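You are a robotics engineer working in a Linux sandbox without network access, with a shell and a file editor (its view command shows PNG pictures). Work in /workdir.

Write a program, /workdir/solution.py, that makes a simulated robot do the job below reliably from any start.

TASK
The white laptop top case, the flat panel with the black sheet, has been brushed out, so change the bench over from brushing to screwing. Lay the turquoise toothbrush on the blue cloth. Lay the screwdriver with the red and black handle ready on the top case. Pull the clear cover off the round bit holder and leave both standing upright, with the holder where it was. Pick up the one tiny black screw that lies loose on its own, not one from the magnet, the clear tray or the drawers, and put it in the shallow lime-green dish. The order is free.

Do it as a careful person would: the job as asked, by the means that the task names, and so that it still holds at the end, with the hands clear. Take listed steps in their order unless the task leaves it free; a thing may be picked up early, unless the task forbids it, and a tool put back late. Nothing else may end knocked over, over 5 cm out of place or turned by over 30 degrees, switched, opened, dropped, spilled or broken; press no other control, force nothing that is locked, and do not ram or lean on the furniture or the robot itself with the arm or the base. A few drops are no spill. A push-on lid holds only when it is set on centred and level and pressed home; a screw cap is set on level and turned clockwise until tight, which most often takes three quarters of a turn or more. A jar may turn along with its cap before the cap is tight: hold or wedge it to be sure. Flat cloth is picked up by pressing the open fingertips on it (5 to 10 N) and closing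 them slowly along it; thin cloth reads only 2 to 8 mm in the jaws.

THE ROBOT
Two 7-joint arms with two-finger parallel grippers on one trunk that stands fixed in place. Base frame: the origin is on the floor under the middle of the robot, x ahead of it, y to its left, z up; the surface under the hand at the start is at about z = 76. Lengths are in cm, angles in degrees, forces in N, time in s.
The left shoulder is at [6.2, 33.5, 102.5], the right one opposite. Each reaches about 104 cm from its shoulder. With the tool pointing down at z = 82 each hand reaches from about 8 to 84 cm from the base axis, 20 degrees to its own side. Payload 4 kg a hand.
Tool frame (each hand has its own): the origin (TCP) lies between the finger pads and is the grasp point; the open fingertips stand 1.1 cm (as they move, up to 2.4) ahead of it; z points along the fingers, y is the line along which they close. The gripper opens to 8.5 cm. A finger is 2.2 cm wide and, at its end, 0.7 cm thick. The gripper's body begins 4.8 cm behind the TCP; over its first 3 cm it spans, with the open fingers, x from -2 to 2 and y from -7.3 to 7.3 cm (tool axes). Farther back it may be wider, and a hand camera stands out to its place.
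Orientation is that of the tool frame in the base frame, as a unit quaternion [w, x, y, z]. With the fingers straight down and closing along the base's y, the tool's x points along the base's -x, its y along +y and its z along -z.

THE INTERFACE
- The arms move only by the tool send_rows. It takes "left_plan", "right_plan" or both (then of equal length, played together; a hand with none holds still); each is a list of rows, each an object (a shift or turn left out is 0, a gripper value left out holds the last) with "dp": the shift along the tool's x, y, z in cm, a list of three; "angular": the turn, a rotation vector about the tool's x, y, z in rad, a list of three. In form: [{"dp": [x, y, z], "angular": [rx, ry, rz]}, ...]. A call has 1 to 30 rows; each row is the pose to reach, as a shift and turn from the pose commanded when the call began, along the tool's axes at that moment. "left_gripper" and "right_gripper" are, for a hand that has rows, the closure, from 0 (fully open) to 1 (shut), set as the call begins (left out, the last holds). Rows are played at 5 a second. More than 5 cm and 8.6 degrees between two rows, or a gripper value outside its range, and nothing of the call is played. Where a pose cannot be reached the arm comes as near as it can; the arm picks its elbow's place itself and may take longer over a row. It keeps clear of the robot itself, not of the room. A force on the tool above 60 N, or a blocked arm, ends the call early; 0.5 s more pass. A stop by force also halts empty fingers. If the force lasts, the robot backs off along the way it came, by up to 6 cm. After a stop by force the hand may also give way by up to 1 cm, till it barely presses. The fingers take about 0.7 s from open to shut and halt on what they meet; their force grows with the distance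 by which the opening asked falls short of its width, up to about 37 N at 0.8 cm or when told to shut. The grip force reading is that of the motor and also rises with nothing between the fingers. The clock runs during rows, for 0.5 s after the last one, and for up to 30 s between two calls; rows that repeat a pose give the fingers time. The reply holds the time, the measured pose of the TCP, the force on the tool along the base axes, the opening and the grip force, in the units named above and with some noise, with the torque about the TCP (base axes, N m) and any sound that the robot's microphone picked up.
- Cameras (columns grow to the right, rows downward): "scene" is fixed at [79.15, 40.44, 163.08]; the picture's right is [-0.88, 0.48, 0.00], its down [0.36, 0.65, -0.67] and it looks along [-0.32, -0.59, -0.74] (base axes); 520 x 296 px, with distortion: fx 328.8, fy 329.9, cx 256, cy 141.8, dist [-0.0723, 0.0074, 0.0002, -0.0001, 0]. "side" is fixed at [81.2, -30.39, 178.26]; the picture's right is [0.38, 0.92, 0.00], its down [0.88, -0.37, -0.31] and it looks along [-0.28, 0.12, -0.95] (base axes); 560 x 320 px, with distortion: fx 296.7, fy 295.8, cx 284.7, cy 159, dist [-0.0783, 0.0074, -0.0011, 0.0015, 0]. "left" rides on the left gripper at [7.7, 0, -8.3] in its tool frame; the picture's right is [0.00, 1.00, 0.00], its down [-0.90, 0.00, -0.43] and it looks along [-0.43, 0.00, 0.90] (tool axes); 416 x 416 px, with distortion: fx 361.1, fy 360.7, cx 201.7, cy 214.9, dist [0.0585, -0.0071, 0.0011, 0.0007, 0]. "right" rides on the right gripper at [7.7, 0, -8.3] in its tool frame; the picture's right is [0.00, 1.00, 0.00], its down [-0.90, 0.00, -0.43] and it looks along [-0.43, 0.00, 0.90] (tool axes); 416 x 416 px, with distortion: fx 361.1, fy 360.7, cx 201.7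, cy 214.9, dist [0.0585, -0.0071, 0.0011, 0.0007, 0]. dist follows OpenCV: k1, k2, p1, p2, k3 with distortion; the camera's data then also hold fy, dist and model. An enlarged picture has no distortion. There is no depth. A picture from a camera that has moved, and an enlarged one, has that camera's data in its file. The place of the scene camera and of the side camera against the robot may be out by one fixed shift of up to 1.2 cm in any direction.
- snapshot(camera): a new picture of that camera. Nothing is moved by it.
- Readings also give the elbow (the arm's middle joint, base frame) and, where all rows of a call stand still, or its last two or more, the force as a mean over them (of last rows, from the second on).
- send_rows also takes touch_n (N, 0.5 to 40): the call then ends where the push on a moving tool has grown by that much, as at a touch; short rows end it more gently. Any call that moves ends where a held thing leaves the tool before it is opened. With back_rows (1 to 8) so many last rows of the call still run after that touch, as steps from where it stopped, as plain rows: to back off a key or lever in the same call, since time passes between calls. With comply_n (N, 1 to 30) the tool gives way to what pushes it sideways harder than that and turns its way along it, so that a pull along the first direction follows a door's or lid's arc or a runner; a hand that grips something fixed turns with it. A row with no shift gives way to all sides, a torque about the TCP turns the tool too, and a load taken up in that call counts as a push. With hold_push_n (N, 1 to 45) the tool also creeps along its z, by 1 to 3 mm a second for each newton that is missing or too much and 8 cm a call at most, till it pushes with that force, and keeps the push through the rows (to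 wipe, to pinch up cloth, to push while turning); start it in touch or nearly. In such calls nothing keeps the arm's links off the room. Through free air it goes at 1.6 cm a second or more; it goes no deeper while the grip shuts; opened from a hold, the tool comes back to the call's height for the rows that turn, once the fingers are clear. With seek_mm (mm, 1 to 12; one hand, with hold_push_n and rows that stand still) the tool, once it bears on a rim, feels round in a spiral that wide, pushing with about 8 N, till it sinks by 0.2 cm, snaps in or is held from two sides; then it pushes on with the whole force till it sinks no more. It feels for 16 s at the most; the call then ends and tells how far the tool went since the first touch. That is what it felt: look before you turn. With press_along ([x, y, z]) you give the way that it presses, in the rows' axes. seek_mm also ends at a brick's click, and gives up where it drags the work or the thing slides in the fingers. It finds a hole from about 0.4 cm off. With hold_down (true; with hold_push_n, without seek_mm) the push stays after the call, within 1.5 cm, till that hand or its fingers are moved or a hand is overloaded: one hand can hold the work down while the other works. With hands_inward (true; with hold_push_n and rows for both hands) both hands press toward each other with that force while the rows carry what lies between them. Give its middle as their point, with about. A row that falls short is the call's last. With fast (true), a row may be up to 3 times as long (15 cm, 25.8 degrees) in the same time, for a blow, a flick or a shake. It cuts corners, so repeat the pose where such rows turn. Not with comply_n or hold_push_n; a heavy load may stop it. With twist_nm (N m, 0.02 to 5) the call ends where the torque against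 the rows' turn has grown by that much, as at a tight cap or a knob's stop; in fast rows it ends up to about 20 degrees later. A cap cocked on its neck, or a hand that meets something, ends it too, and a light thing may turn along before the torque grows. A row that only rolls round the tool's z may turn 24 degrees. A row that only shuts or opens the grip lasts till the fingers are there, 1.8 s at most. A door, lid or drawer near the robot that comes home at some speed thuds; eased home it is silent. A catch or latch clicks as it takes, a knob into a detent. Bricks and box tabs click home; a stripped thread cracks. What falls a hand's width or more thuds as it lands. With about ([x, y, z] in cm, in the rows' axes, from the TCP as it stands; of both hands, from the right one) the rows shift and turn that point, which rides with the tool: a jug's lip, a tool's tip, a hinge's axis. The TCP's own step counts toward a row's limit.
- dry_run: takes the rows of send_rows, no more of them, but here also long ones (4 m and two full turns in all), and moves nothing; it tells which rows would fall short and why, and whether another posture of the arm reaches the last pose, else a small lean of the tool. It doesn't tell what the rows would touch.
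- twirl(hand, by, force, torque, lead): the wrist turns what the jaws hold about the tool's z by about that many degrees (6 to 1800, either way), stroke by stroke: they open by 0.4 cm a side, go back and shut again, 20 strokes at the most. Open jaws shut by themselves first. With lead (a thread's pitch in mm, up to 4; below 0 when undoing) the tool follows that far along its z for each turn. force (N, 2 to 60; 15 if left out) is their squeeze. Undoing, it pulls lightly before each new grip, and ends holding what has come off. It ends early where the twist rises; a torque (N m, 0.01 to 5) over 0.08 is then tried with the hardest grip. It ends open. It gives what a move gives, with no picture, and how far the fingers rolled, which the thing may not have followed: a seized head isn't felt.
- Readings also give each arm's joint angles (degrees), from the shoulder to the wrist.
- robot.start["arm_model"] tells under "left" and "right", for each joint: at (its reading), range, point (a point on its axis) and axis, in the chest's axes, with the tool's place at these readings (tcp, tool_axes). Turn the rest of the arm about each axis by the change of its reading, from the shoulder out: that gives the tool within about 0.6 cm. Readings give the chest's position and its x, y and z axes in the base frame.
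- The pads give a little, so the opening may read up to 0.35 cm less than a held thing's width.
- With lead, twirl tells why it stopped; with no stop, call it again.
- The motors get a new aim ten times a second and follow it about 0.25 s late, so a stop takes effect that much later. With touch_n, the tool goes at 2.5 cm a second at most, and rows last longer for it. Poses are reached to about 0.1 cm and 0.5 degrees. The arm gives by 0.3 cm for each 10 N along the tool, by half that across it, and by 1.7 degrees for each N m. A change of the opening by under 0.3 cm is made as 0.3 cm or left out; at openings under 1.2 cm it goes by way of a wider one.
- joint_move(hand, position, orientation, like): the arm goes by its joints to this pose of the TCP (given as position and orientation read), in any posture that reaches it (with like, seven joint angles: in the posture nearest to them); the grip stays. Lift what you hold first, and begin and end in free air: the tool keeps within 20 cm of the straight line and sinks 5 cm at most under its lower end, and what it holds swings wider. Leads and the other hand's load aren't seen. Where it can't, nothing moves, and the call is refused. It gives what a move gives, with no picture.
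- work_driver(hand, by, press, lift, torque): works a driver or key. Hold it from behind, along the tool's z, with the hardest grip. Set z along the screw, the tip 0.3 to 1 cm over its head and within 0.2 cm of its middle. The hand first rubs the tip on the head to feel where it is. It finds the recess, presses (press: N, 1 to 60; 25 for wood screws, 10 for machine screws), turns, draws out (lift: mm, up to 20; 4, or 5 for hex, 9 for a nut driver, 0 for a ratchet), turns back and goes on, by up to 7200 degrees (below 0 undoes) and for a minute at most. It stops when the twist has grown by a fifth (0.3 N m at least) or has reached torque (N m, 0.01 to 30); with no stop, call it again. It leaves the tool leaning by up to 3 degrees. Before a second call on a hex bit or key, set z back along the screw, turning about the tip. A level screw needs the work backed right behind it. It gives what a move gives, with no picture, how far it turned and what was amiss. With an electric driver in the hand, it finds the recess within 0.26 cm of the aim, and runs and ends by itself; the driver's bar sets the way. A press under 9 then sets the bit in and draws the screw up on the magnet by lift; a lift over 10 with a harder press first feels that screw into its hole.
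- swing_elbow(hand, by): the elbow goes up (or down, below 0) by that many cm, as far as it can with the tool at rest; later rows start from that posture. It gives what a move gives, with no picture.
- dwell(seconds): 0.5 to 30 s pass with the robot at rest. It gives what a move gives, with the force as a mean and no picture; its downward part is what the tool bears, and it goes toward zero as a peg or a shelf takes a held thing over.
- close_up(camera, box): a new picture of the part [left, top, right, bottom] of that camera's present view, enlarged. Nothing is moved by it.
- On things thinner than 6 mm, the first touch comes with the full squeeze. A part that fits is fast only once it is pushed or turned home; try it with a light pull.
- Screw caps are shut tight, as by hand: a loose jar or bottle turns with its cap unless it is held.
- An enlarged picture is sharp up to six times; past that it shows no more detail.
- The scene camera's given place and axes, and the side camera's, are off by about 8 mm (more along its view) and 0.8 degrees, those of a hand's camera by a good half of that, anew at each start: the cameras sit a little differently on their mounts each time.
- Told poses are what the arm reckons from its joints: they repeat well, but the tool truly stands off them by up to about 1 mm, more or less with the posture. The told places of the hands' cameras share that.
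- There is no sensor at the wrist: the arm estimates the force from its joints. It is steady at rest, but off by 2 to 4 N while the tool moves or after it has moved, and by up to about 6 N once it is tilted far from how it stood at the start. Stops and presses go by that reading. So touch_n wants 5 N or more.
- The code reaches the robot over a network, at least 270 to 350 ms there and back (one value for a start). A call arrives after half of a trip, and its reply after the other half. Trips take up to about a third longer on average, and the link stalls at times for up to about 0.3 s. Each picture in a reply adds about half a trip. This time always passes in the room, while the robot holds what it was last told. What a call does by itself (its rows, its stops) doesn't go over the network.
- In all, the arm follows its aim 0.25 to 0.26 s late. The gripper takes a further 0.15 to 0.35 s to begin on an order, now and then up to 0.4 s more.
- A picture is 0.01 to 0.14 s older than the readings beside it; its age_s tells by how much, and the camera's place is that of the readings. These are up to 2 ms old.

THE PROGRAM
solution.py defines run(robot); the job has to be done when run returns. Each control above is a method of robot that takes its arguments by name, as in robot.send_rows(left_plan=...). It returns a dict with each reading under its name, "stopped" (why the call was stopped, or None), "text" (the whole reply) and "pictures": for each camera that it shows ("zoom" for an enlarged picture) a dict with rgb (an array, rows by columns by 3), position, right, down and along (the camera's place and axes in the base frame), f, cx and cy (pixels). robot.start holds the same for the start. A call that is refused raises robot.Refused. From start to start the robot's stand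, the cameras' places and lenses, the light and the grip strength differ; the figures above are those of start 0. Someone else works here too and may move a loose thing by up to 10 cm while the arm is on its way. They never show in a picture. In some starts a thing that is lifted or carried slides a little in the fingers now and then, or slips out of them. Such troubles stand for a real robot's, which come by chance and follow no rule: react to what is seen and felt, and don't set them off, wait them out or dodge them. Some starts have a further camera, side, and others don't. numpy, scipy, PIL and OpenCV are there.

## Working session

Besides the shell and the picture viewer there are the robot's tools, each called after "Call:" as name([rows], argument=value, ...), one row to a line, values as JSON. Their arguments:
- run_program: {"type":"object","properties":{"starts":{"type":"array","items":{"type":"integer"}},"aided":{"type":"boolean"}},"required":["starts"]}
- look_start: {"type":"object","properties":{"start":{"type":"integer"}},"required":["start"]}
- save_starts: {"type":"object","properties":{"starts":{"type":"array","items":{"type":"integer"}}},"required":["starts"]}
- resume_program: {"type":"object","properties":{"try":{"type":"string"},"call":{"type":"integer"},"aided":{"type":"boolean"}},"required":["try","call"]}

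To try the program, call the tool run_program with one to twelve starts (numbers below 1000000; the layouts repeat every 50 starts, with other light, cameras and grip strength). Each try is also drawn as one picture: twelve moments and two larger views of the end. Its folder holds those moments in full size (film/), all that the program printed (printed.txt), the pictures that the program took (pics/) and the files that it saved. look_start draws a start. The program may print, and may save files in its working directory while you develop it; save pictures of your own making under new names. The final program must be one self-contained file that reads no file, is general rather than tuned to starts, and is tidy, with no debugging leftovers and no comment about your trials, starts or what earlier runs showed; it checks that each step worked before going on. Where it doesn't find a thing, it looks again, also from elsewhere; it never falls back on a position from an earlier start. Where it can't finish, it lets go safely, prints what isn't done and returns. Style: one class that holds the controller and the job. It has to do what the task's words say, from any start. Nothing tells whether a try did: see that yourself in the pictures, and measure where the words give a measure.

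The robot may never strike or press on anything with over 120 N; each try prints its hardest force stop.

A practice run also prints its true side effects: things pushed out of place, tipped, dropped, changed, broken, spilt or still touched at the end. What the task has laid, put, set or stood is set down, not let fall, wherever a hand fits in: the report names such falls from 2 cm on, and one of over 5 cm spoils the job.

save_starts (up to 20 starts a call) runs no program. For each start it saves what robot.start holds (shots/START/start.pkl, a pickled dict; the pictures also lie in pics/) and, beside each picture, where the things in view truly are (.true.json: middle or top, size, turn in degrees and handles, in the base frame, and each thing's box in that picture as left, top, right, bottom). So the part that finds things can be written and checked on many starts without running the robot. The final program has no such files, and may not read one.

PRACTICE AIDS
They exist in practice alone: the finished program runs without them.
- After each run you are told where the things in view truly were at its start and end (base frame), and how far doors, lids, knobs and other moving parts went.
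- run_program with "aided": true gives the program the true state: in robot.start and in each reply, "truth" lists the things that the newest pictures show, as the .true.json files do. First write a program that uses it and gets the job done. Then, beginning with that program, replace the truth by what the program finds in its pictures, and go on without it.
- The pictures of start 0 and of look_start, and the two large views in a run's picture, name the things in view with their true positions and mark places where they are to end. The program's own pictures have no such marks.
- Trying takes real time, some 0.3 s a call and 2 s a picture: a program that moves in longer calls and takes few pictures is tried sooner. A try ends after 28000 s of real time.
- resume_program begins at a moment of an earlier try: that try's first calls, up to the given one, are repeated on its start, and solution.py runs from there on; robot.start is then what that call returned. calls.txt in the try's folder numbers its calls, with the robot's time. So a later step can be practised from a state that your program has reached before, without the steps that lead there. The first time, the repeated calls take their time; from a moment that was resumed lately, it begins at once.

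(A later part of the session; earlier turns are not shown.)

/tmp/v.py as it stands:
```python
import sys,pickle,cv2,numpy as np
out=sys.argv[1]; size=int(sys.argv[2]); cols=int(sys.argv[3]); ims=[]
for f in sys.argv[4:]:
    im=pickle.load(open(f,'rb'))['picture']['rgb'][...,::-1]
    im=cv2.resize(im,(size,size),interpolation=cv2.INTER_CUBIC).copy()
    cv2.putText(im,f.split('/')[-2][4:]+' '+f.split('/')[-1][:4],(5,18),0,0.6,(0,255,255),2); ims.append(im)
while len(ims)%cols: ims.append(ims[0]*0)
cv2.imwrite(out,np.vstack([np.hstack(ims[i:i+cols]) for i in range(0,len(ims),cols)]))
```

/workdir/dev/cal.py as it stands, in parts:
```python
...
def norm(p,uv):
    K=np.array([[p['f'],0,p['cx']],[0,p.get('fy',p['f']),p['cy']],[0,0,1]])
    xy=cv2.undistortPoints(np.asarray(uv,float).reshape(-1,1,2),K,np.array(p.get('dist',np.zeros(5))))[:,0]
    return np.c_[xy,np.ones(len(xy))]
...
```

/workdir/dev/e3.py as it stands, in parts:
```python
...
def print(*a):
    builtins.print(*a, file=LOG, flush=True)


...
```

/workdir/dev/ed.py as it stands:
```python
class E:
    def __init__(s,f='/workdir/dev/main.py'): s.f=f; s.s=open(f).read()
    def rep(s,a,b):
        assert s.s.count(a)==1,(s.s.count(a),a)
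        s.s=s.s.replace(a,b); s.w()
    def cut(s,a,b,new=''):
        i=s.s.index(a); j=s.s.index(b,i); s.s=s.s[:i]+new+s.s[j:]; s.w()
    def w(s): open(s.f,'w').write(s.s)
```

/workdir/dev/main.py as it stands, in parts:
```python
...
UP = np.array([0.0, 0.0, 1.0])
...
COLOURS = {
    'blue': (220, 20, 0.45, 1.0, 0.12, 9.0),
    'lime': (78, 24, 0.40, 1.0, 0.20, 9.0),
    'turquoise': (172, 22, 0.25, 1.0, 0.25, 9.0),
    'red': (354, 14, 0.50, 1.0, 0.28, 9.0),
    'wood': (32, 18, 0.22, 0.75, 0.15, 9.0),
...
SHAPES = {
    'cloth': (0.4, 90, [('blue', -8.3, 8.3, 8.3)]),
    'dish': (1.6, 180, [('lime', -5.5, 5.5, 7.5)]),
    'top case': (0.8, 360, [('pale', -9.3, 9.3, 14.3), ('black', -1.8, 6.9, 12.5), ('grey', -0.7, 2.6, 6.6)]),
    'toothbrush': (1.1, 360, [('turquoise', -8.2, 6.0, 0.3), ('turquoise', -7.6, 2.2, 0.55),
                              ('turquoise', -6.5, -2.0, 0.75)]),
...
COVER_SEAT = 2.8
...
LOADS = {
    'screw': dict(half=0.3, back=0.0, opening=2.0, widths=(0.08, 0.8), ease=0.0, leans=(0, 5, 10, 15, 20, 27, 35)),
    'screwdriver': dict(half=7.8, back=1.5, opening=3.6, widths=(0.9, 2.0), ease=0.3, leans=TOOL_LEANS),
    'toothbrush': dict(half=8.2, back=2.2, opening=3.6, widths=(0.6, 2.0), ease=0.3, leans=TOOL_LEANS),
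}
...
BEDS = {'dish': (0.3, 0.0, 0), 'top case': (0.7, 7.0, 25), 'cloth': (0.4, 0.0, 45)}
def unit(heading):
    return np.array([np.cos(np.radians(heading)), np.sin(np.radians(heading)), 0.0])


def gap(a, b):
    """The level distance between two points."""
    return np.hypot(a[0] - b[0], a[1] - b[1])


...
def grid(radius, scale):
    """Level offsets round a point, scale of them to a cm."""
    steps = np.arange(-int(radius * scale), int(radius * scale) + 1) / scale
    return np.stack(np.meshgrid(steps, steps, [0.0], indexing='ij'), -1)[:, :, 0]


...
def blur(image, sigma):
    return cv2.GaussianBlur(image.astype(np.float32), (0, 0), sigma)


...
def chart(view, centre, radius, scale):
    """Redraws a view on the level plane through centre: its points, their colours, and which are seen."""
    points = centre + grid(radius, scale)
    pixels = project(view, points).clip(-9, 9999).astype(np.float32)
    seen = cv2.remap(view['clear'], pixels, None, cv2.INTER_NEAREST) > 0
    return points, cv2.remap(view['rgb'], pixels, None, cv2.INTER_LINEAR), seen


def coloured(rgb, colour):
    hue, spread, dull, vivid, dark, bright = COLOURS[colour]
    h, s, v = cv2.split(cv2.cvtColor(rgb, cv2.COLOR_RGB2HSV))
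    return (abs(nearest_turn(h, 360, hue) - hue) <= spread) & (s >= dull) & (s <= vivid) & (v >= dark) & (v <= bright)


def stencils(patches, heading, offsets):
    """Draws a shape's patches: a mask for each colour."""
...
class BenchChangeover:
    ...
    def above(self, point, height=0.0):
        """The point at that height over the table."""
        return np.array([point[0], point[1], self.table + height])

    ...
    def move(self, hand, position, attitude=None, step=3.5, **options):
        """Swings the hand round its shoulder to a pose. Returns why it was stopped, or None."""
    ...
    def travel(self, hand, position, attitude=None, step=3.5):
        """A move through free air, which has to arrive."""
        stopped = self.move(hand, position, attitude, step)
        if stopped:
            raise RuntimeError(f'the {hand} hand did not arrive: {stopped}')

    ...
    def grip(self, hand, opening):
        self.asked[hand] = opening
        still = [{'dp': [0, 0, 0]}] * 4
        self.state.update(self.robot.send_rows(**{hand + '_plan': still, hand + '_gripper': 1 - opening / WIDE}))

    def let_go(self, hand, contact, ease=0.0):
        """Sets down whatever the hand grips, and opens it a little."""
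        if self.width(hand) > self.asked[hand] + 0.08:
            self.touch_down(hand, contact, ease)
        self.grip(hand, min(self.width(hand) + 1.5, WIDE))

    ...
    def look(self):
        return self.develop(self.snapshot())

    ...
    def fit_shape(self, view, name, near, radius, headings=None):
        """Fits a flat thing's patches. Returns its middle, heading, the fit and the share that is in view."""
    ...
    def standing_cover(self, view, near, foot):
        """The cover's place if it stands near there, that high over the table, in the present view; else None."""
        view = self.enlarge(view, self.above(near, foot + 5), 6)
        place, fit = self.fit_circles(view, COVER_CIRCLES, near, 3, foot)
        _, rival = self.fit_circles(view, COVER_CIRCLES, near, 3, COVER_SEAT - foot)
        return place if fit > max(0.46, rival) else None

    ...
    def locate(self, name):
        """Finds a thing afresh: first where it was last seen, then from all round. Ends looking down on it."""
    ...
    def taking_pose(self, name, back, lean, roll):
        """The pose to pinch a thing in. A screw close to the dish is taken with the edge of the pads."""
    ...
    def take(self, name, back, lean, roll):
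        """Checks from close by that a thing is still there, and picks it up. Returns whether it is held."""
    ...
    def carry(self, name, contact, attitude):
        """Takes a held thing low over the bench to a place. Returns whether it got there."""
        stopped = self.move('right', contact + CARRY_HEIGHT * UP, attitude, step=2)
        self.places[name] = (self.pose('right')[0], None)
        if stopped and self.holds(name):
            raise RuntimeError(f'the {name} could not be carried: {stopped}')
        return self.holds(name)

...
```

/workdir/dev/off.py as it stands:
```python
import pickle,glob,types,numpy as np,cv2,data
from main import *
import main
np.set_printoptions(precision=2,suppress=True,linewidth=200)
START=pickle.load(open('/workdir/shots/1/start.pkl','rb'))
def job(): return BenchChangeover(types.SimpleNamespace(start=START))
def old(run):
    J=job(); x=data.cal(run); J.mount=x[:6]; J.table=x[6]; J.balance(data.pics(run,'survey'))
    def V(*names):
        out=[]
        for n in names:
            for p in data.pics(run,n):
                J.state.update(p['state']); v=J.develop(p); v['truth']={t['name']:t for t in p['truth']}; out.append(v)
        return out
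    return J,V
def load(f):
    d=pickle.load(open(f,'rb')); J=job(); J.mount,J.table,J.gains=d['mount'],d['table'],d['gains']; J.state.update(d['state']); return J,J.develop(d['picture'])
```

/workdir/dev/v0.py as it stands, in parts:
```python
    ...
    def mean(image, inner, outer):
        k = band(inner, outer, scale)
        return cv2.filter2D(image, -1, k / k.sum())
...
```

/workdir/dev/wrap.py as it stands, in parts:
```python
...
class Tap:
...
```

View /tmp/a.png

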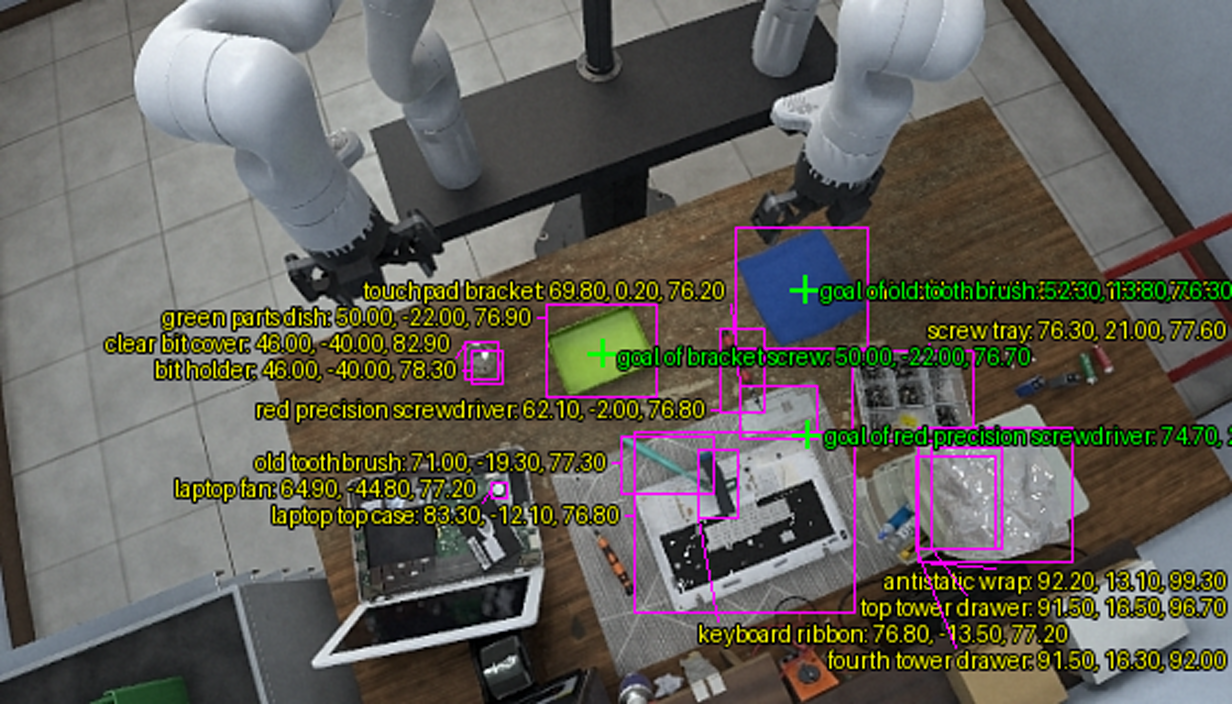

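```bash
cd /workdir && for b in "top case" cloth dish; do echo $b; grep -hE "fit_shape \(view $b .* 0.60 \(" runs/01[24]_*/log.txt | sed -E 's/.* ([0-9.]+ [0-9.]+)\) $/\1/' | sort | tr '\n' ';'; echo; done; python3 /tmp/v.py /tmp/a.png 330 4 runs/014_start27/v037* runs/014_start30/v03[6-8]* runs/014_start24/v03[6-8]* runs/014_start22/v028*; grep -hE "fit_shape \(view screwd" runs/014_start22/log.txt
```

```text
top case
0.60 0.09;0.69 0.17;0.76 0.16;0.78 0.21;0.79 0.14;0.81 0.21;0.82 0.20;0.83 0.20;0.83 0.20;0.83 0.21;0.83 0.22;0.83 0.22;0.83 0.22;0.84 0.20;0.84 0.20;0.84 0.20;0.84 0.21;0.84 0.21;0.85 0.20;0.85 0.21;0.85 0.21;0.85 0.21;0.85 0.22;0.85 0.22;
cloth
0.87 0.60;0.87 0.60;0.87 0.63;0.87 0.63;0.87 0.63;0.87 0.63;0.87 0.64;0.87 0.64;0.87 0.64;0.87 0.65;0.87 0.65;0.87 0.67;0.87 0.68;0.87 0.69;0.88 0.62;0.88 0.63;0.88 0.63;0.88 0.63;0.88 0.66;0.88 0.66;0.88 0.66;0.88 0.67;0.88 0.68;0.89 0.67;
dish
0.99 0.56;0.99 0.58;0.99 0.61;0.99 0.61;0.99 0.61;0.99 0.63;0.99 0.63;1.00 0.55;1.00 0.56;1.00 0.57;1.00 0.57;1.00 0.57;1.00 0.57;1.00 0.58;1.00 0.58;1.00 0.59;1.00 0.59;1.00 0.59;1.00 0.60;1.00 0.60;1.00 0.60;1.00 0.61;1.00 0.61;1.00 0.64;
#24 fit_shape (view screwdriver [72.04 -6.96 76.93] 3)  -> ([72.04 -6.96 76.93] 0 0.73 1.00) 
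#28 fit_shape (view screwdriver [72.04 -6.96 76.93] 3)  -> ([72.04 -7.04 76.93] 1 0.94 0.69) 
#52 fit_shape (view screwdriver [93.87 -9.87 76.93] 3)  -> ([93.87 -9.96 76.93] 21 0.93 1.00) 
#180 fit_shape (view screwdriver [93.82 -9.92 76.93] 3)  -> ([ 93.82 -10.    76.93] 21 0.93 1.00) 
```

View /tmp/a.png

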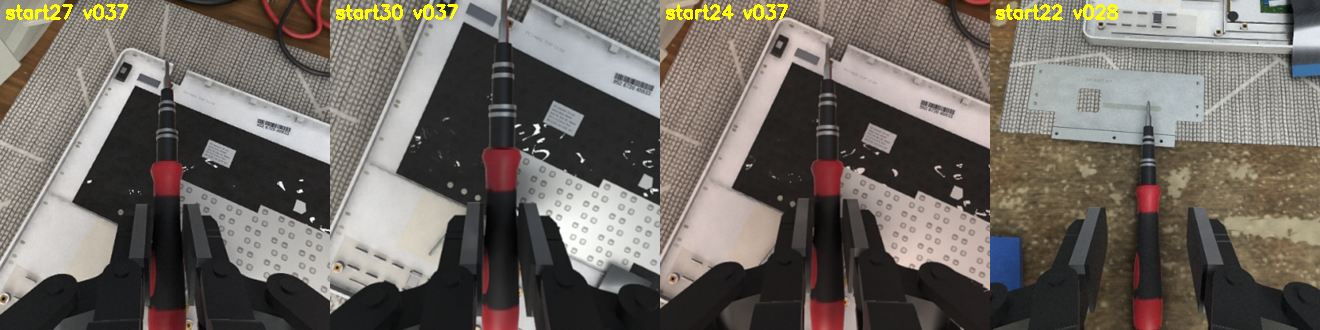

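```bash
cd /workdir/dev && cat > percol.py <<'EOF'
import sys,re; sys.path.insert(0,'/workdir/dev')
from off import *
from collections import defaultdict
R=defaultdict(list)
for d in sorted(glob.glob(f'/workdir/runs/{sys.argv[1]}_*')):
    L=open(d+'/log.txt').read(); k=d.split('/')[-1]
    for m in re.finditer(r'#(\d+) fit_shape \(view ([a-z ]+) \[.*?\] (3|0.60).*?-> \(\[(.*?)\] (-?\d+) ([\d.]+)',L):
        if float(m[6])<0.45: continue
        J,v=load(glob.glob(f'{d}/v{int(m[1]):03d}_*.pkl')[0]); mid=np.array(m[4].split(),float); name=m[2]
        patches=SHAPES[name][2]; size = max(np.hypot(max(-start, end), half) for _, start, end, half in patches); scale=96/size
        p,rgb,seen=chart(v,mid,size,scale); hsv=cv2.cvtColor(rgb,cv2.COLOR_RGB2HSV)
        for c,mask in stencils(patches,int(m[5]),grid(size,scale)).items():
            s=(mask>0)&seen
            R[name,c].append((coloured(rgb,c)[s].mean(),k+'#'+m[1],np.median(hsv[s],0)))
for key,l in R.items():
    l.sort(key=lambda x:x[0]); A=np.array([x[2] for x in l])
    print(key,COLOURS[key[1]],'range',A.min(0),A.max(0),'median fit %.2f'%l[len(l)//2][0]); print('    ',*['%.2f %s %s;'%x for x in l[:3]])
EOF
python3 percol.py '01[24]'
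```

```text
('top case', 'pale') (0, 180, 0.0, 0.27, 0.4, 9.0) range [170.46   0.02   0.77] [238.51   0.1    1.04] median fit 0.90
     0.78 014_start26#37 [216.92   0.04   0.77]; 0.81 012_start3#37 [233.81   0.04   0.84]; 0.82 014_start19#37 [222.07   0.03   0.8 ];
('top case', 'black') (0, 180, 0.0, 1.0, 0.0, 0.33) range [30.29  0.01  0.14] [298.59   0.07   0.23] median fit 0.84
     0.78 014_start28#47 [98.09  0.02  0.2 ]; 0.78 012_start12#172 [105.1    0.03   0.21]; 0.78 012_start3#199 [238.87   0.04   0.23];
('top case', 'grey') (0, 180, 0.0, 0.27, 0.34, 9.0) range [27.96  0.01  0.56] [278.4    0.07   1.01] median fit 0.94
     0.60 014_start27#37 [232.19   0.01   0.7 ]; 0.69 012_start10#37 [220.85   0.05   0.56]; 0.76 014_start31#37 [215.07   0.06   0.65];
('screwdriver', 'black') (0, 180, 0.0, 1.0, 0.0, 0.33) range [220.2    0.04   0.16] [272.89   0.11   0.27] median fit 0.94
     0.73 014_start22#24 [229.03   0.07   0.27]; 0.77 012_start4#24 [226.16   0.09   0.27]; 0.81 014_start32#25 [225.28   0.08   0.24];
('screwdriver', 'red') (354, 14, 0.5, 1.0, 0.28, 9.0) range [354.59   0.65   0.62] [356.51   0.71   0.95] median fit 0.93
     0.90 012_start3#28 [355.03   0.66   0.81]; 0.90 014_start26#28 [356.45   0.68   0.8 ]; 0.90 014_start32#52 [355.31   0.69   0.74];
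('cloth', 'blue') (220, 20, 0.45, 1.0, 0.12, 9.0) range [219.82   0.67   0.57] [220.97   0.71   0.78] median fit 0.92
     0.87 012_start4#72 [220.46   0.7    0.67]; 0.87 014_start29#72 [220.51   0.7    0.61]; 0.87 014_start19#93 [220.2    0.69   0.63];
('toothbrush', 'turquoise') (172, 22, 0.25, 1.0, 0.25, 9.0) range [170.78   0.43   0.59] [176.56   0.5    0.96] median fit 0.95
     0.92 012_start15#63 [170.78   0.43   0.69]; 0.93 014_start32#64 [173.15   0.46   0.59]; 0.93 012_start14#62 [172.78   0.44   0.78];
('dish', 'lime') (78, 24, 0.4, 1.0, 0.2, 9.0) range [77.76  0.55  0.69] [82.84  0.65  0.99] median fit 1.00
     0.99 014_start24#107 [80.85  0.63  0.8 ]; 0.99 012_start16#130 [80.99  0.62  0.74]; 0.99 014_start27#105 [80.24  0.62  0.89];
```

Call:
save_starts(starts=[100,101,102,103,104,105,106,107,108,109,110,111,112,113,114,115,116,117,118,119])

```text
shots/100: start.pkl, pics/000_scene.true.json, pics/000_right.true.json, pics/000_left.true.json, pics/000_side.true.json
shots/101: start.pkl, pics/000_scene.true.json, pics/000_right.true.json, pics/000_left.true.json, pics/000_side.true.json
shots/102: start.pkl, pics/000_scene.true.json, pics/000_right.true.json, pics/000_left.true.json, pics/000_side.true.json
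shots/103: start.pkl, pics/000_scene.true.json, pics/000_right.true.json, pics/000_left.true.json, pics/000_side.true.json
shots/104: start.pkl, pics/000_scene.true.json, pics/000_right.true.json, pics/000_left.true.json, pics/000_side.true.json
shots/105: start.pkl, pics/000_scene.true.json, pics/000_right.true.json, pics/000_left.true.json, pics/000_side.true.json
shots/106: start.pkl, pics/000_scene.true.json, pics/000_right.true.json, pics/000_left.true.json, pics/000_side.true.json
shots/107: start.pkl, pics/000_scene.true.json, pics/000_right.true.json, pics/000_left.true.json, pics/000_side.true.json
shots/108: start.pkl, pics/000_scene.true.json, pics/000_right.true.json, pics/000_left.true.json, pics/000_side.true.json
shots/109: start.pkl, pics/000_scene.true.json, pics/000_right.true.json, pics/000_left.true.json, pics/000_side.true.json
shots/110: start.pkl, pics/000_scene.true.json, pics/000_right.true.json, pics/000_left.true.json, pics/000_side.true.json
shots/111: start.pkl, pics/000_scene.true.json, pics/000_right.true.json, pics/000_left.true.json, pics/000_side.true.json
shots/112: start.pkl, pics/000_scene.true.json, pics/000_right.true.json, pics/000_left.true.json, pics/000_side.true.json
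shots/113: start.pkl, pics/000_scene.true.json, pics/000_right.true.json, pics/000_left.true.json, pics/000_side.true.json
shots/114: start.pkl, pics/000_scene.true.json, pics/000_right.true.json, pics/000_left.true.json, pics/000_side.true.json
shots/115: start.pkl, pics/000_scene.true.json, pics/000_right.true.json, pics/000_left.true.json, pics/000_side.true.json
shots/116: start.pkl, pics/000_scene.true.json, pics/000_right.true.json, pics/000_left.true.json, pics/000_side.true.json
shots/117: start.pkl, pics/000_scene.true.json, pics/000_right.true.json, pics/000_left.true.json, pics/000_side.true.json
shots/118: start.pkl, pics/000_scene.true.json, pics/000_right.true.json, pics/000_left.true.json, pics/000_side.true.json
shots/119: start.pkl, pics/000_scene.true.json, pics/000_right.true.json, pics/000_left.true.json, pics/000_side.true.json
```

```bash
cd /workdir/dev && cat > /tmp/t9.py <<'EOF'
import sys,re; sys.path.insert(0,'/workdir/dev')
from off import *
ims=[]
for f,mid in (('014_start27/v037',[93.1,-17.2,76.78]),('014_start24/v037',[88.3,-22.1,76.6])):
    J,v=load(glob.glob('/workdir/runs/'+f+'*')[0])
    im=(v['rgb']*200).clip(0,255).astype(np.uint8); im[v['clear']==0,0]=200; ims.append(im)
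    p,rgb,seen=chart(v,np.array(mid),17,12); im=(rgb*200).clip(0,255).astype(np.uint8); im[~seen]=0
    for c,m in stencils(SHAPES['top case'][2],-3,grid(17,12)).items(): im[cv2.Canny((m*255).astype(np.uint8),50,100)>0]=(0,255,0)
    ims.append(cv2.resize(im,(416,416)))
cv2.imwrite('/tmp/a.png',np.hstack(ims)[...,::-1])
rows=[]
for d in glob.glob('/workdir/shots/*'):
    s=pickle.load(open(d+'/start.pkl','rb')); im=s['pictures']['right']['rgb'].astype(np.float32)
    px=im[:280].reshape(-1,3); g=im.mean(2)
    fin=im[370:410,5:30].reshape(-1,3)
    rows.append((int(d.split('/')[-1]),*np.median(px,0),np.percentile(px.min(1),97),*fin.mean(0),(g-blur(g,1))[370:410,5:30].std(),s['pictures']['right']['f'],*s['right_position']))
for r in sorted(rows): print(*[round(float(x),1) for x in r])
EOF
python3 /tmp/t9.py
```

```text
0.0 93.0 76.0 56.0 121.0 42.4 43.2 43.6 4.2 361.1 45.0 -43.6 113.8
1.0 120.0 89.0 59.0 148.0 32.8 29.7 26.8 0.5 361.1 41.1 -47.4 109.7
2.0 127.0 103.0 75.0 178.0 76.0 73.2 74.0 2.5 361.1 43.6 -32.5 112.8
3.0 131.0 109.0 83.0 143.0 41.1 42.2 45.6 0.9 361.1 42.3 -34.2 113.5
4.0 120.0 101.0 75.0 174.0 34.6 34.3 34.9 1.8 361.1 44.3 -40.4 109.2
5.0 104.0 84.0 61.0 157.0 32.8 31.7 32.1 1.5 361.1 37.5 -39.4 115.4
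6.0 106.0 90.0 64.0 120.0 31.1 31.9 32.1 1.2 361.1 44.5 -31.3 105.2
7.0 118.0 92.0 63.0 161.0 53.2 49.8 48.8 4.8 361.1 39.6 -37.3 115.2
8.0 151.0 119.0 83.0 203.0 41.2 39.0 38.2 1.0 361.1 43.6 -40.9 115.5
9.0 94.0 76.0 52.0 155.0 22.9 22.5 22.9 1.5 361.1 40.0 -36.6 112.7
10.0 119.0 92.0 63.0 172.0 89.1 84.4 80.5 7.0 361.1 49.4 -47.7 107.6
11.0 181.0 139.0 94.0 228.0 67.8 62.7 60.6 2.2 361.1 43.3 -32.9 109.3
12.0 111.0 91.0 62.0 131.0 33.6 32.9 32.6 1.1 361.1 44.8 -38.4 109.1
13.0 109.0 87.0 61.0 118.0 31.8 30.0 30.8 1.2 361.1 45.8 -42.9 109.3
14.0 124.0 100.0 70.0 143.0 35.4 34.6 36.1 7.0 361.1 49.5 -38.5 105.4
15.0 141.0 105.0 71.0 154.0 39.6 35.4 31.9 1.1 361.1 40.0 -45.7 107.0
16.0 102.0 86.0 66.0 157.0 46.3 44.5 45.4 2.9 361.1 37.4 -26.8 113.2
17.0 119.0 93.0 66.0 165.0 37.3 34.9 36.0 0.8 361.1 43.0 -33.4 112.1
18.0 114.0 89.0 63.0 121.0 32.3 31.0 32.0 2.3 361.1 42.2 -34.2 112.8
19.0 117.0 92.0 61.0 172.0 33.4 32.4 30.5 1.1 361.1 44.6 -54.6 110.3
20.0 108.0 82.0 54.0 108.0 38.3 37.8 37.2 1.9 361.1 44.2 -31.6 111.2
21.0 116.0 93.0 64.0 134.0 35.8 35.1 33.9 1.1 361.1 42.0 -46.5 113.4
22.0 131.0 112.0 80.0 184.0 33.0 33.5 32.4 1.3 361.1 41.4 -35.2 113.4
23.0 138.0 114.0 84.0 200.0 36.4 36.5 37.4 1.6 361.1 43.0 -33.2 113.0
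24.0 125.0 92.0 63.0 176.0 77.2 70.6 66.4 0.7 361.1 45.4 -57.6 109.5
25.0 124.0 97.0 70.0 170.0 44.4 41.8 41.4 3.1 361.1 44.9 -38.5 107.9
26.0 129.0 102.0 69.0 177.0 37.0 35.2 33.7 1.2 361.1 39.6 -37.1 115.3
27.0 127.0 106.0 77.0 162.0 54.2 54.0 53.8 3.2 361.1 38.9 -38.1 114.8
28.0 103.0 87.0 59.0 138.0 35.5 36.0 33.8 1.3 361.1 42.4 -34.1 107.7
29.0 101.0 81.0 56.0 118.0 35.8 36.2 36.2 1.6 361.1 48.8 -36.0 109.8
30.0 123.0 102.0 72.0 125.0 38.7 38.5 38.2 1.2 361.1 42.2 -34.3 110.8
31.0 125.0 101.0 68.0 176.0 38.0 36.8 34.2 0.5 361.1 45.4 -38.2 114.3
32.0 114.0 99.0 78.0 153.0 35.6 38.8 42.1 8.0 361.1 43.1 -33.2 110.2
33.0 120.0 99.0 69.0 159.0 36.5 35.6 33.6 3.5 361.1 38.2 -25.6 114.4
34.0 112.0 92.0 63.0 150.0 35.5 34.4 34.7 0.5 361.1 48.5 -41.2 109.1
35.0 112.0 92.0 66.0 156.0 36.1 35.9 35.6 1.4 361.1 46.0 -48.6 110.6
36.0 152.0 117.0 79.0 228.0 64.5 58.9 54.9 5.3 361.1 38.8 -38.0 114.5
37.0 111.0 89.0 63.0 161.0 27.6 26.4 26.4 1.8 361.1 43.9 -32.1 107.7
38.0 113.0 90.0 64.0 152.0 37.1 36.1 36.3 2.0 361.1 44.8 -51.1 106.4
39.0 110.0 93.0 67.0 152.0 30.4 30.3 29.6 0.8 361.1 46.0 -35.7 111.2
40.0 119.0 91.0 62.0 160.0 34.8 32.3 30.4 0.5 361.1 42.5 -41.2 108.9
41.0 138.0 110.0 74.0 173.0 48.4 47.2 46.9 2.0 361.1 48.9 -43.5 109.9
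42.0 120.0 100.0 70.0 168.0 31.0 30.8 28.8 1.2 361.1 42.9 -45.7 113.9
43.0 126.0 100.0 68.0 177.0 65.6 63.2 59.6 3.4 361.1 40.4 -44.0 113.0
44.0 106.0 81.0 56.0 105.0 33.7 30.8 30.5 2.5 361.1 41.9 -43.1 110.7
45.0 130.0 101.0 69.0 155.0 35.4 33.2 30.0 1.6 361.1 46.1 -42.5 110.7
46.0 120.0 89.0 61.0 144.0 34.3 30.9 27.6 0.7 361.1 40.6 -44.4 110.7
47.0 109.0 92.0 64.0 145.0 32.6 35.9 36.1 1.0 361.1 48.4 -42.6 109.8
48.0 119.0 96.0 71.0 149.0 30.4 30.0 31.2 1.4 361.1 43.0 -33.2 110.0
49.0 117.0 93.0 66.0 171.0 44.4 42.6 42.3 3.3 361.1 43.5 -45.1 112.2
50.0 116.0 94.0 64.0 153.0 35.3 34.1 32.7 0.5 361.1 47.1 -41.4 111.0
51.0 131.0 114.0 84.0 206.0 35.8 38.6 39.0 1.1 361.1 40.1 -45.6 114.2
100.0 125.0 104.0 75.0 130.0 29.9 29.6 28.6 2.4 361.1 43.1 -33.1 107.5
101.0 107.0 89.0 68.0 136.0 33.7 35.0 36.9 3.0 361.1 46.0 -57.5 109.6
102.0 109.0 88.0 64.0 151.0 33.5 33.4 32.5 2.4 361.1 38.3 -25.5 114.9
103.0 152.0 117.0 82.0 161.0 52.4 48.4 46.3 0.9 361.1 41.7 -34.8 114.1
104.0 135.0 105.0 74.0 185.0 63.9 60.6 60.2 5.0 361.1 43.1 -39.3 114.6
105.0 121.0 95.0 69.0 160.0 38.6 36.5 37.2 2.1 361.1 44.3 -44.4 110.0
106.0 117.0 95.0 71.0 133.0 36.3 36.6 38.6 0.5 361.1 43.2 -32.9 105.6
107.0 132.0 104.0 72.0 171.0 42.0 40.3 37.1 1.1 361.1 45.0 -47.3 107.6
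108.0 138.0 104.0 71.0 191.0 64.5 58.1 56.1 3.2 361.1 39.8 -37.1 113.8
109.0 110.0 85.0 60.0 144.0 33.3 31.0 29.5 0.9 361.1 47.6 -53.5 106.7
110.0 117.0 96.0 66.0 170.0 33.0 33.1 30.9 1.5 361.1 45.2 -41.0 114.1
111.0 114.0 89.0 61.0 163.0 31.0 29.8 28.1 1.2 361.1 41.6 -44.4 111.7
112.0 137.0 118.0 88.0 178.0 40.9 41.0 40.3 1.7 361.1 38.1 -25.8 112.9
113.0 110.0 83.0 57.0 151.0 41.3 37.8 35.7 2.0 361.1 40.6 -50.8 113.3
114.0 150.0 120.0 88.0 193.0 43.5 41.2 41.6 1.0 361.1 44.0 -31.9 110.2
115.0 134.0 106.0 71.0 167.0 34.4 31.7 31.1 1.8 361.1 49.1 -41.6 108.8
116.0 130.0 106.0 73.0 163.0 93.6 93.2 90.9 14.6 361.1 43.2 -33.0 111.7
117.0 133.0 110.0 77.0 217.0 57.3 58.3 58.2 6.6 361.1 44.2 -46.4 105.2
118.0 115.0 88.0 64.0 155.0 37.6 34.1 34.4 2.8 361.1 37.8 -26.2 112.6
119.0 113.0 101.0 79.0 152.0 34.0 36.6 40.1 2.3 361.1 45.6 -39.8 109.0
153.0 109.0 86.0 60.0 138.0 29.3 27.8 28.3 1.7 361.1 43.5 -40.8 114.0
777.0 128.0 98.0 66.0 159.0 39.6 37.6 34.9 1.0 361.1 46.4 -38.1 111.7
12345.0 130.0 109.0 88.0 159.0 37.8 36.8 36.4 3.4 361.1 36.1 -28.3 114.2
99998.0 135.0 112.0 84.0 194.0 37.4 37.4 38.5 2.9 361.1 42.7 -33.7 110.0
```

View /tmp/a.png

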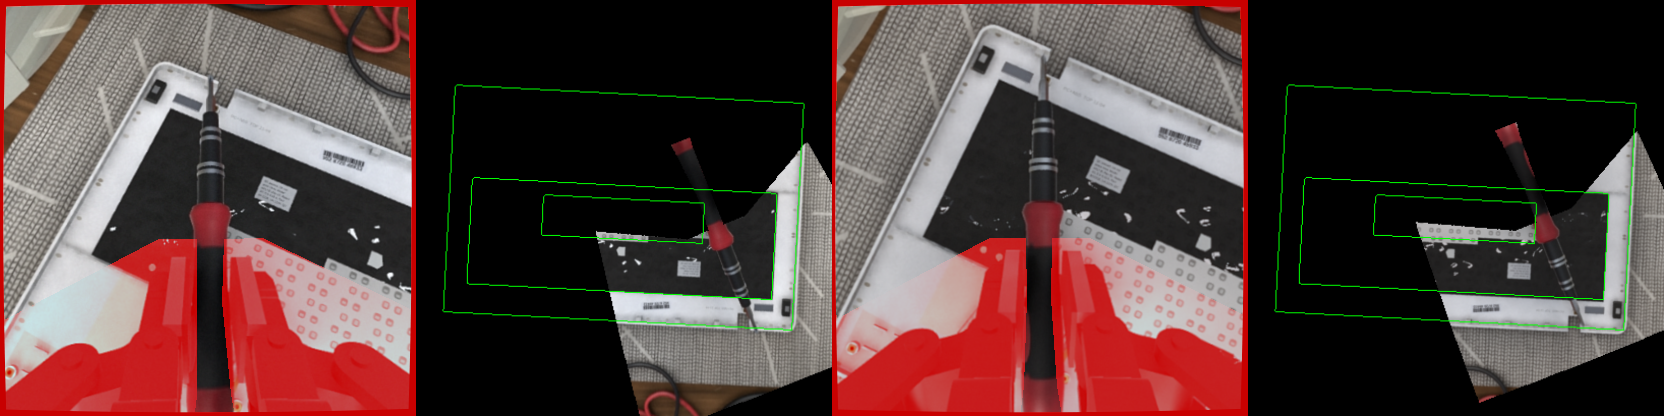

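```bash
cd /workdir/dev && cat > /tmp/e.py <<'EOF'
import sys; sys.path.insert(0,'/workdir/dev')
from ed import E
e=E()
e.rep("return stays > 0.6 and","return stays > 0.4 and")
e.rep("'black': (0, 180, 0.0, 1.0, 0.0, 0.33)","'black': (0, 180, 0.0, 1.0, 0.0, 0.37)")
EOF
python3 /tmp/e.py
cat > moved.py <<'EOF'
import sys,re,glob,numpy as np
OFF={'toothbrush':(25,20.7),'cloth':(6.3,53.8),'screwdriver':(16.1,38),'bit holder':(0,0),'dish':(4,18),'screw':(22,7)}
for d in sorted(glob.glob(f'/workdir/runs/{sys.argv[1]}_*')):
    L=open(d+'/log.txt').read()
    P=lambda n:np.array(re.search(r'locate \('+n+r'\)  -> \[(.*?)\]',L)[1].split(),float)[:2]
    H=P('top case')-(37.3,27.9)
    e={n:round(float(np.linalg.norm(P(n)-H-o)),1) for n,o in OFF.items()}
    print(d[-7:],max(e.values()),end='; ')
EOF
python3 moved.py '01[24]'
cat > /tmp/t10.py <<'EOF'
import sys,re; sys.path.insert(0,'/workdir/dev')
from off import *
from multiprocessing import Pool
def one(d):
    cv2.setNumThreads(1)
    L=open(d+'/log.txt').read(); out=[]
    for f in sorted(glob.glob(d+'/v*.pkl')):
        J,v=load(f)
        if v['focal'][0]>400 or v['eye'][2]<110 or int(f.split('/v')[-1][:3])>135: continue
        for n in ('screwdriver','top case'):
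            T=[np.array(x.split(),float) for x in re.findall(r'locate \('+n+r'\)  -> \[(.*?)\]',L)]
            m,h,fit,share=J.fit_shape(v,n,v['eye'],32)
            if min(gap(m,t) for t in T)>3 and share>.15: out.append((n,round(fit,2),round(share,2),f[14:],np.round(m-T[0])[:2].tolist()))
    return out
with Pool(6) as p: R=sum(p.map(one,sorted(glob.glob('/workdir/runs/014_*'))),[])
for n in ('screwdriver','top case'):
    for r in sorted([r for r in R if r[0]==n])[::-1][:7]: print(*r)
EOF
nproc; time python3 /tmp/t10.py
```

```text
_start0 0.4; _start1 0.3; start10 0.2; start11 0.3; start12 0.3; start14 0.2; start15 0.3; start16 0.4; start17 0.2; _start3 0.4; _start4 0.4; _start7 0.3; start19 0.3; start21 0.3; start22 0.2; start24 0.3; start25 0.2; start26 0.3; start27 0.2; start28 0.3; start29 0.3; start30 0.2; start31 0.3; start32 0.3; 2
screwdriver 0.94 1.0 014_start31/v057_-24.pkl [18.0, -4.0]
screwdriver 0.89 1.0 014_start32/v048_-18.pkl [17.0, -5.0]
screwdriver 0.89 1.0 014_start19/v058_-29.pkl [18.0, -4.0]
screwdriver 0.86 0.54 014_start29/v021_-13.pkl [47.0, -29.0]
screwdriver 0.82 0.53 014_start19/v020_-22.pkl [48.0, -23.0]
screwdriver 0.75 0.74 014_start31/v020_-18.pkl [46.0, -30.0]
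screwdriver 0.68 0.51 014_start26/v017_-23.pkl [45.0, -27.0]
top case 0.62 0.47 014_start22/v017_-47.pkl [-61.0, -37.0]
top case 0.6 0.48 014_start31/v017_-47.pkl [-61.0, -37.0]
top case 0.58 0.46 014_start27/v017_-47.pkl [-61.0, -38.0]
top case 0.41 0.65 014_start24/v092_-43.pkl [-7.0, -5.0]
top case 0.41 0.65 014_start22/v092_-38.pkl [-7.0, -5.0]
top case 0.37 0.82 014_start32/v094_-38.pkl [-6.0, -10.0]
top case 0.36 0.86 014_start29/v092_-33.pkl [-6.0, -10.0]
real	0m36.171s
user	1m11.044s
sys	0m0.326s
```

```bash
cd /workdir/dev && cat > /tmp/e.py <<'EOF'
import sys; sys.path.insert(0,'/workdir/dev')
from ed import E
e=E()
e.rep("""[('black', -7.8, -6.2, 0.5), ('red', -6.2, -4.7, 0.8), ('black', -2.0, 0.1, 0.6),
                               ('red', 0.1, 1.9, 0.7), ('black', 1.9, 3.0, 0.4)]),""","""[('dull', -7.8, 7.0, 1.8), ('black', -7.8, -6.2, 0.5), ('red', -6.2, -4.7, 0.8),
                               ('black', -2.0, 0.1, 0.6), ('red', 0.1, 1.9, 0.7), ('black', 1.9, 3.0, 0.4)]),""")
e.rep("    'pale': (0,","    'dull': (0, 180, 0.0, 0.52, 0.0, 9.0),\n    'pale': (0,")
e.rep("dict(half=7.8, back=1.5","dict(half=4.5, back=1.5")
e.rep("# What is carried: its half length, the grip point behind its middle, the opening to take it with,\n# the widths it may read when held, and how far the fingertips ease off the surface round it.","# What is carried: half the length that has to lie on its bed, the grip point behind its middle, the opening\n# to take it with, the widths it may read when held, and how far the fingertips ease off the surface round it.")
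EOF
python3 /tmp/e.py; python3 /tmp/t10.py | head -7; python3 percol.py '01[24]' | grep -A1 screwd
```

```text
screwdriver 0.91 1.0 014_start30/v057_-25.pkl [18.0, -4.0]
screwdriver 0.91 1.0 014_start21/v061_-24.pkl [18.0, -4.0]
screwdriver 0.47 1.0 014_start29/v018_-23.pkl [-4.0, -2.0]
screwdriver 0.46 0.94 014_start31/v020_-18.pkl [46.0, -21.0]
screwdriver 0.46 0.85 014_start29/v021_-13.pkl [46.0, -21.0]
screwdriver 0.45 1.0 014_start27/v020_-18.pkl [46.0, -21.0]
screwdriver 0.44 0.99 014_start22/v020_-18.pkl [46.0, -21.0]
('screwdriver', 'dull') (0, 180, 0.0, 0.52, 0.0, 9.0) range [33.61  0.02  0.19] [275.56   0.35   0.51] median fit 0.98
     0.97 014_start29#25 [35.08  0.32  0.42]; 0.97 012_start7#24 [34.9   0.35  0.43]; 0.97 012_start17#24 [34.71  0.34  0.42];
('screwdriver', 'black') (0, 180, 0.0, 1.0, 0.0, 0.37) range [221.06   0.04   0.16] [278.79   0.12   0.28] median fit 0.96
     0.82 012_start15#28 [278.79   0.05   0.19]; 0.84 012_start3#28 [231.9    0.08   0.21]; 0.85 014_start22#24 [228.64   0.07   0.28];
('screwdriver', 'red') (354, 14, 0.5, 1.0, 0.28, 9.0) range [354.64   0.65   0.62] [356.48   0.71   0.95] median fit 0.93
     0.89 012_start3#28 [355.05   0.66   0.8 ]; 0.90 012_start11#204 [355.26   0.66   0.82]; 0.90 014_start26#28 [356.4    0.68   0.8 ];
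```

```bash
cd /workdir/dev && cat > /tmp/e.py <<'EOF'
import sys; sys.path.insert(0,'/workdir/dev')
from ed import E
e=E()
e.rep("""        self.travel('right', outside + 16 * UP, attitude)
        self.travel('right', outside + 4 * UP, attitude)
        place = self.standing_cover(self.look(), holder, COVER_SEAT)
        if place is None or gap(place, holder) > 0.7:
            return False
""","""        for height in (16, 4):
            self.travel('right', outside + height * UP, attitude)
            place = self.standing_cover(self.look(), holder, COVER_SEAT)
            if place is None or gap(place, holder) > 0.7:
                return False
""")
EOF
python3 /tmp/e.py
cat > x2.py <<'EOF'


class X(BenchChangeover):
    """Shifts things with the robot first, then feeds the job stale places once."""
    def shift(self, name, d, turn):
        self.locate(name)
        old = self.places[name]
        back = LOADS[name]['back']; lean = 0 if name == 'screw' else 20
        if self.take(name, back, lean, 0):
            self.places[name] = (old[0] + [*d, 0], (old[1] or 0) + turn)
            c, a = self.taking_pose(name, back, lean, 0)
            if name == 'screw':
                c = self.above(old[0] + [*d, 0], 4.3); self.move('right', c + 2 * UP); self.move('right', c); self.grip('right', 2)
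            elif self.carry(name, c, a):
                self.let_go('right', c, 0.3)
        self.stale[name] = old

    def survey(self):
        super().survey()
        self.rng = np.random.default_rng(int(abs(self.robot.start['right_position'][1]) * 100))
        self.stale = {}
        self.locate('top case'); self.locate('dish')
        k = int(self.rng.integers(3)); print('case', k)
        self.shift('screwdriver', *[((-8, -3), 50), ((-4, -6), -40), ((-9, 0), 85)][k])
        self.shift('toothbrush', *[((-7, 3), 45), ((-5, -3), -30), ((-7, 6), -70)][k])
        self.shift('screw', [(-11.4, 9), (-17, 2.4), (-11.2, 3)][k], 0)
        self.places.clear()
        self.beds = {b: self.rng.uniform(4, 10) * unit(self.rng.uniform(0, 360)) for b in BEDS}
        self.fake = 5 * unit(self.rng.uniform(150, 330))
        print(self.beds)

    def transfer(self, name, bed, back):
        if name in self.stale:
            self.places[name] = self.stale.pop(name)
        elif bed in self.beds:
            self.places[bed] = (self.places[bed][0] + self.beds.pop(bed), self.places[bed][1])
        super().transfer(name, bed, back)

    def hold_holder(self, holder, heading):
        f, self.fake = self.fake, 0
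        return super().hold_holder(holder + f, heading)


def run(robot):
    X(Tap(robot)).run()
EOF
cat main.py wrap.py x2.py > ../solution.py
python3 - <<'EOF'
import pickle,numpy as np
for s in range(0,14):
    d=pickle.load(open(f'/workdir/shots/{s}/start.pkl','rb')); print(s,np.random.default_rng(int(abs(d['right_position'][1])*100)).integers(3),end='; ')
EOF
```

```text
0 0; 1 1; 2 2; 3 2; 4 2; 5 2; 6 0; 7 0; 8 2; 9 2; 10 1; 11 2; 12 1; 13 2; 
```

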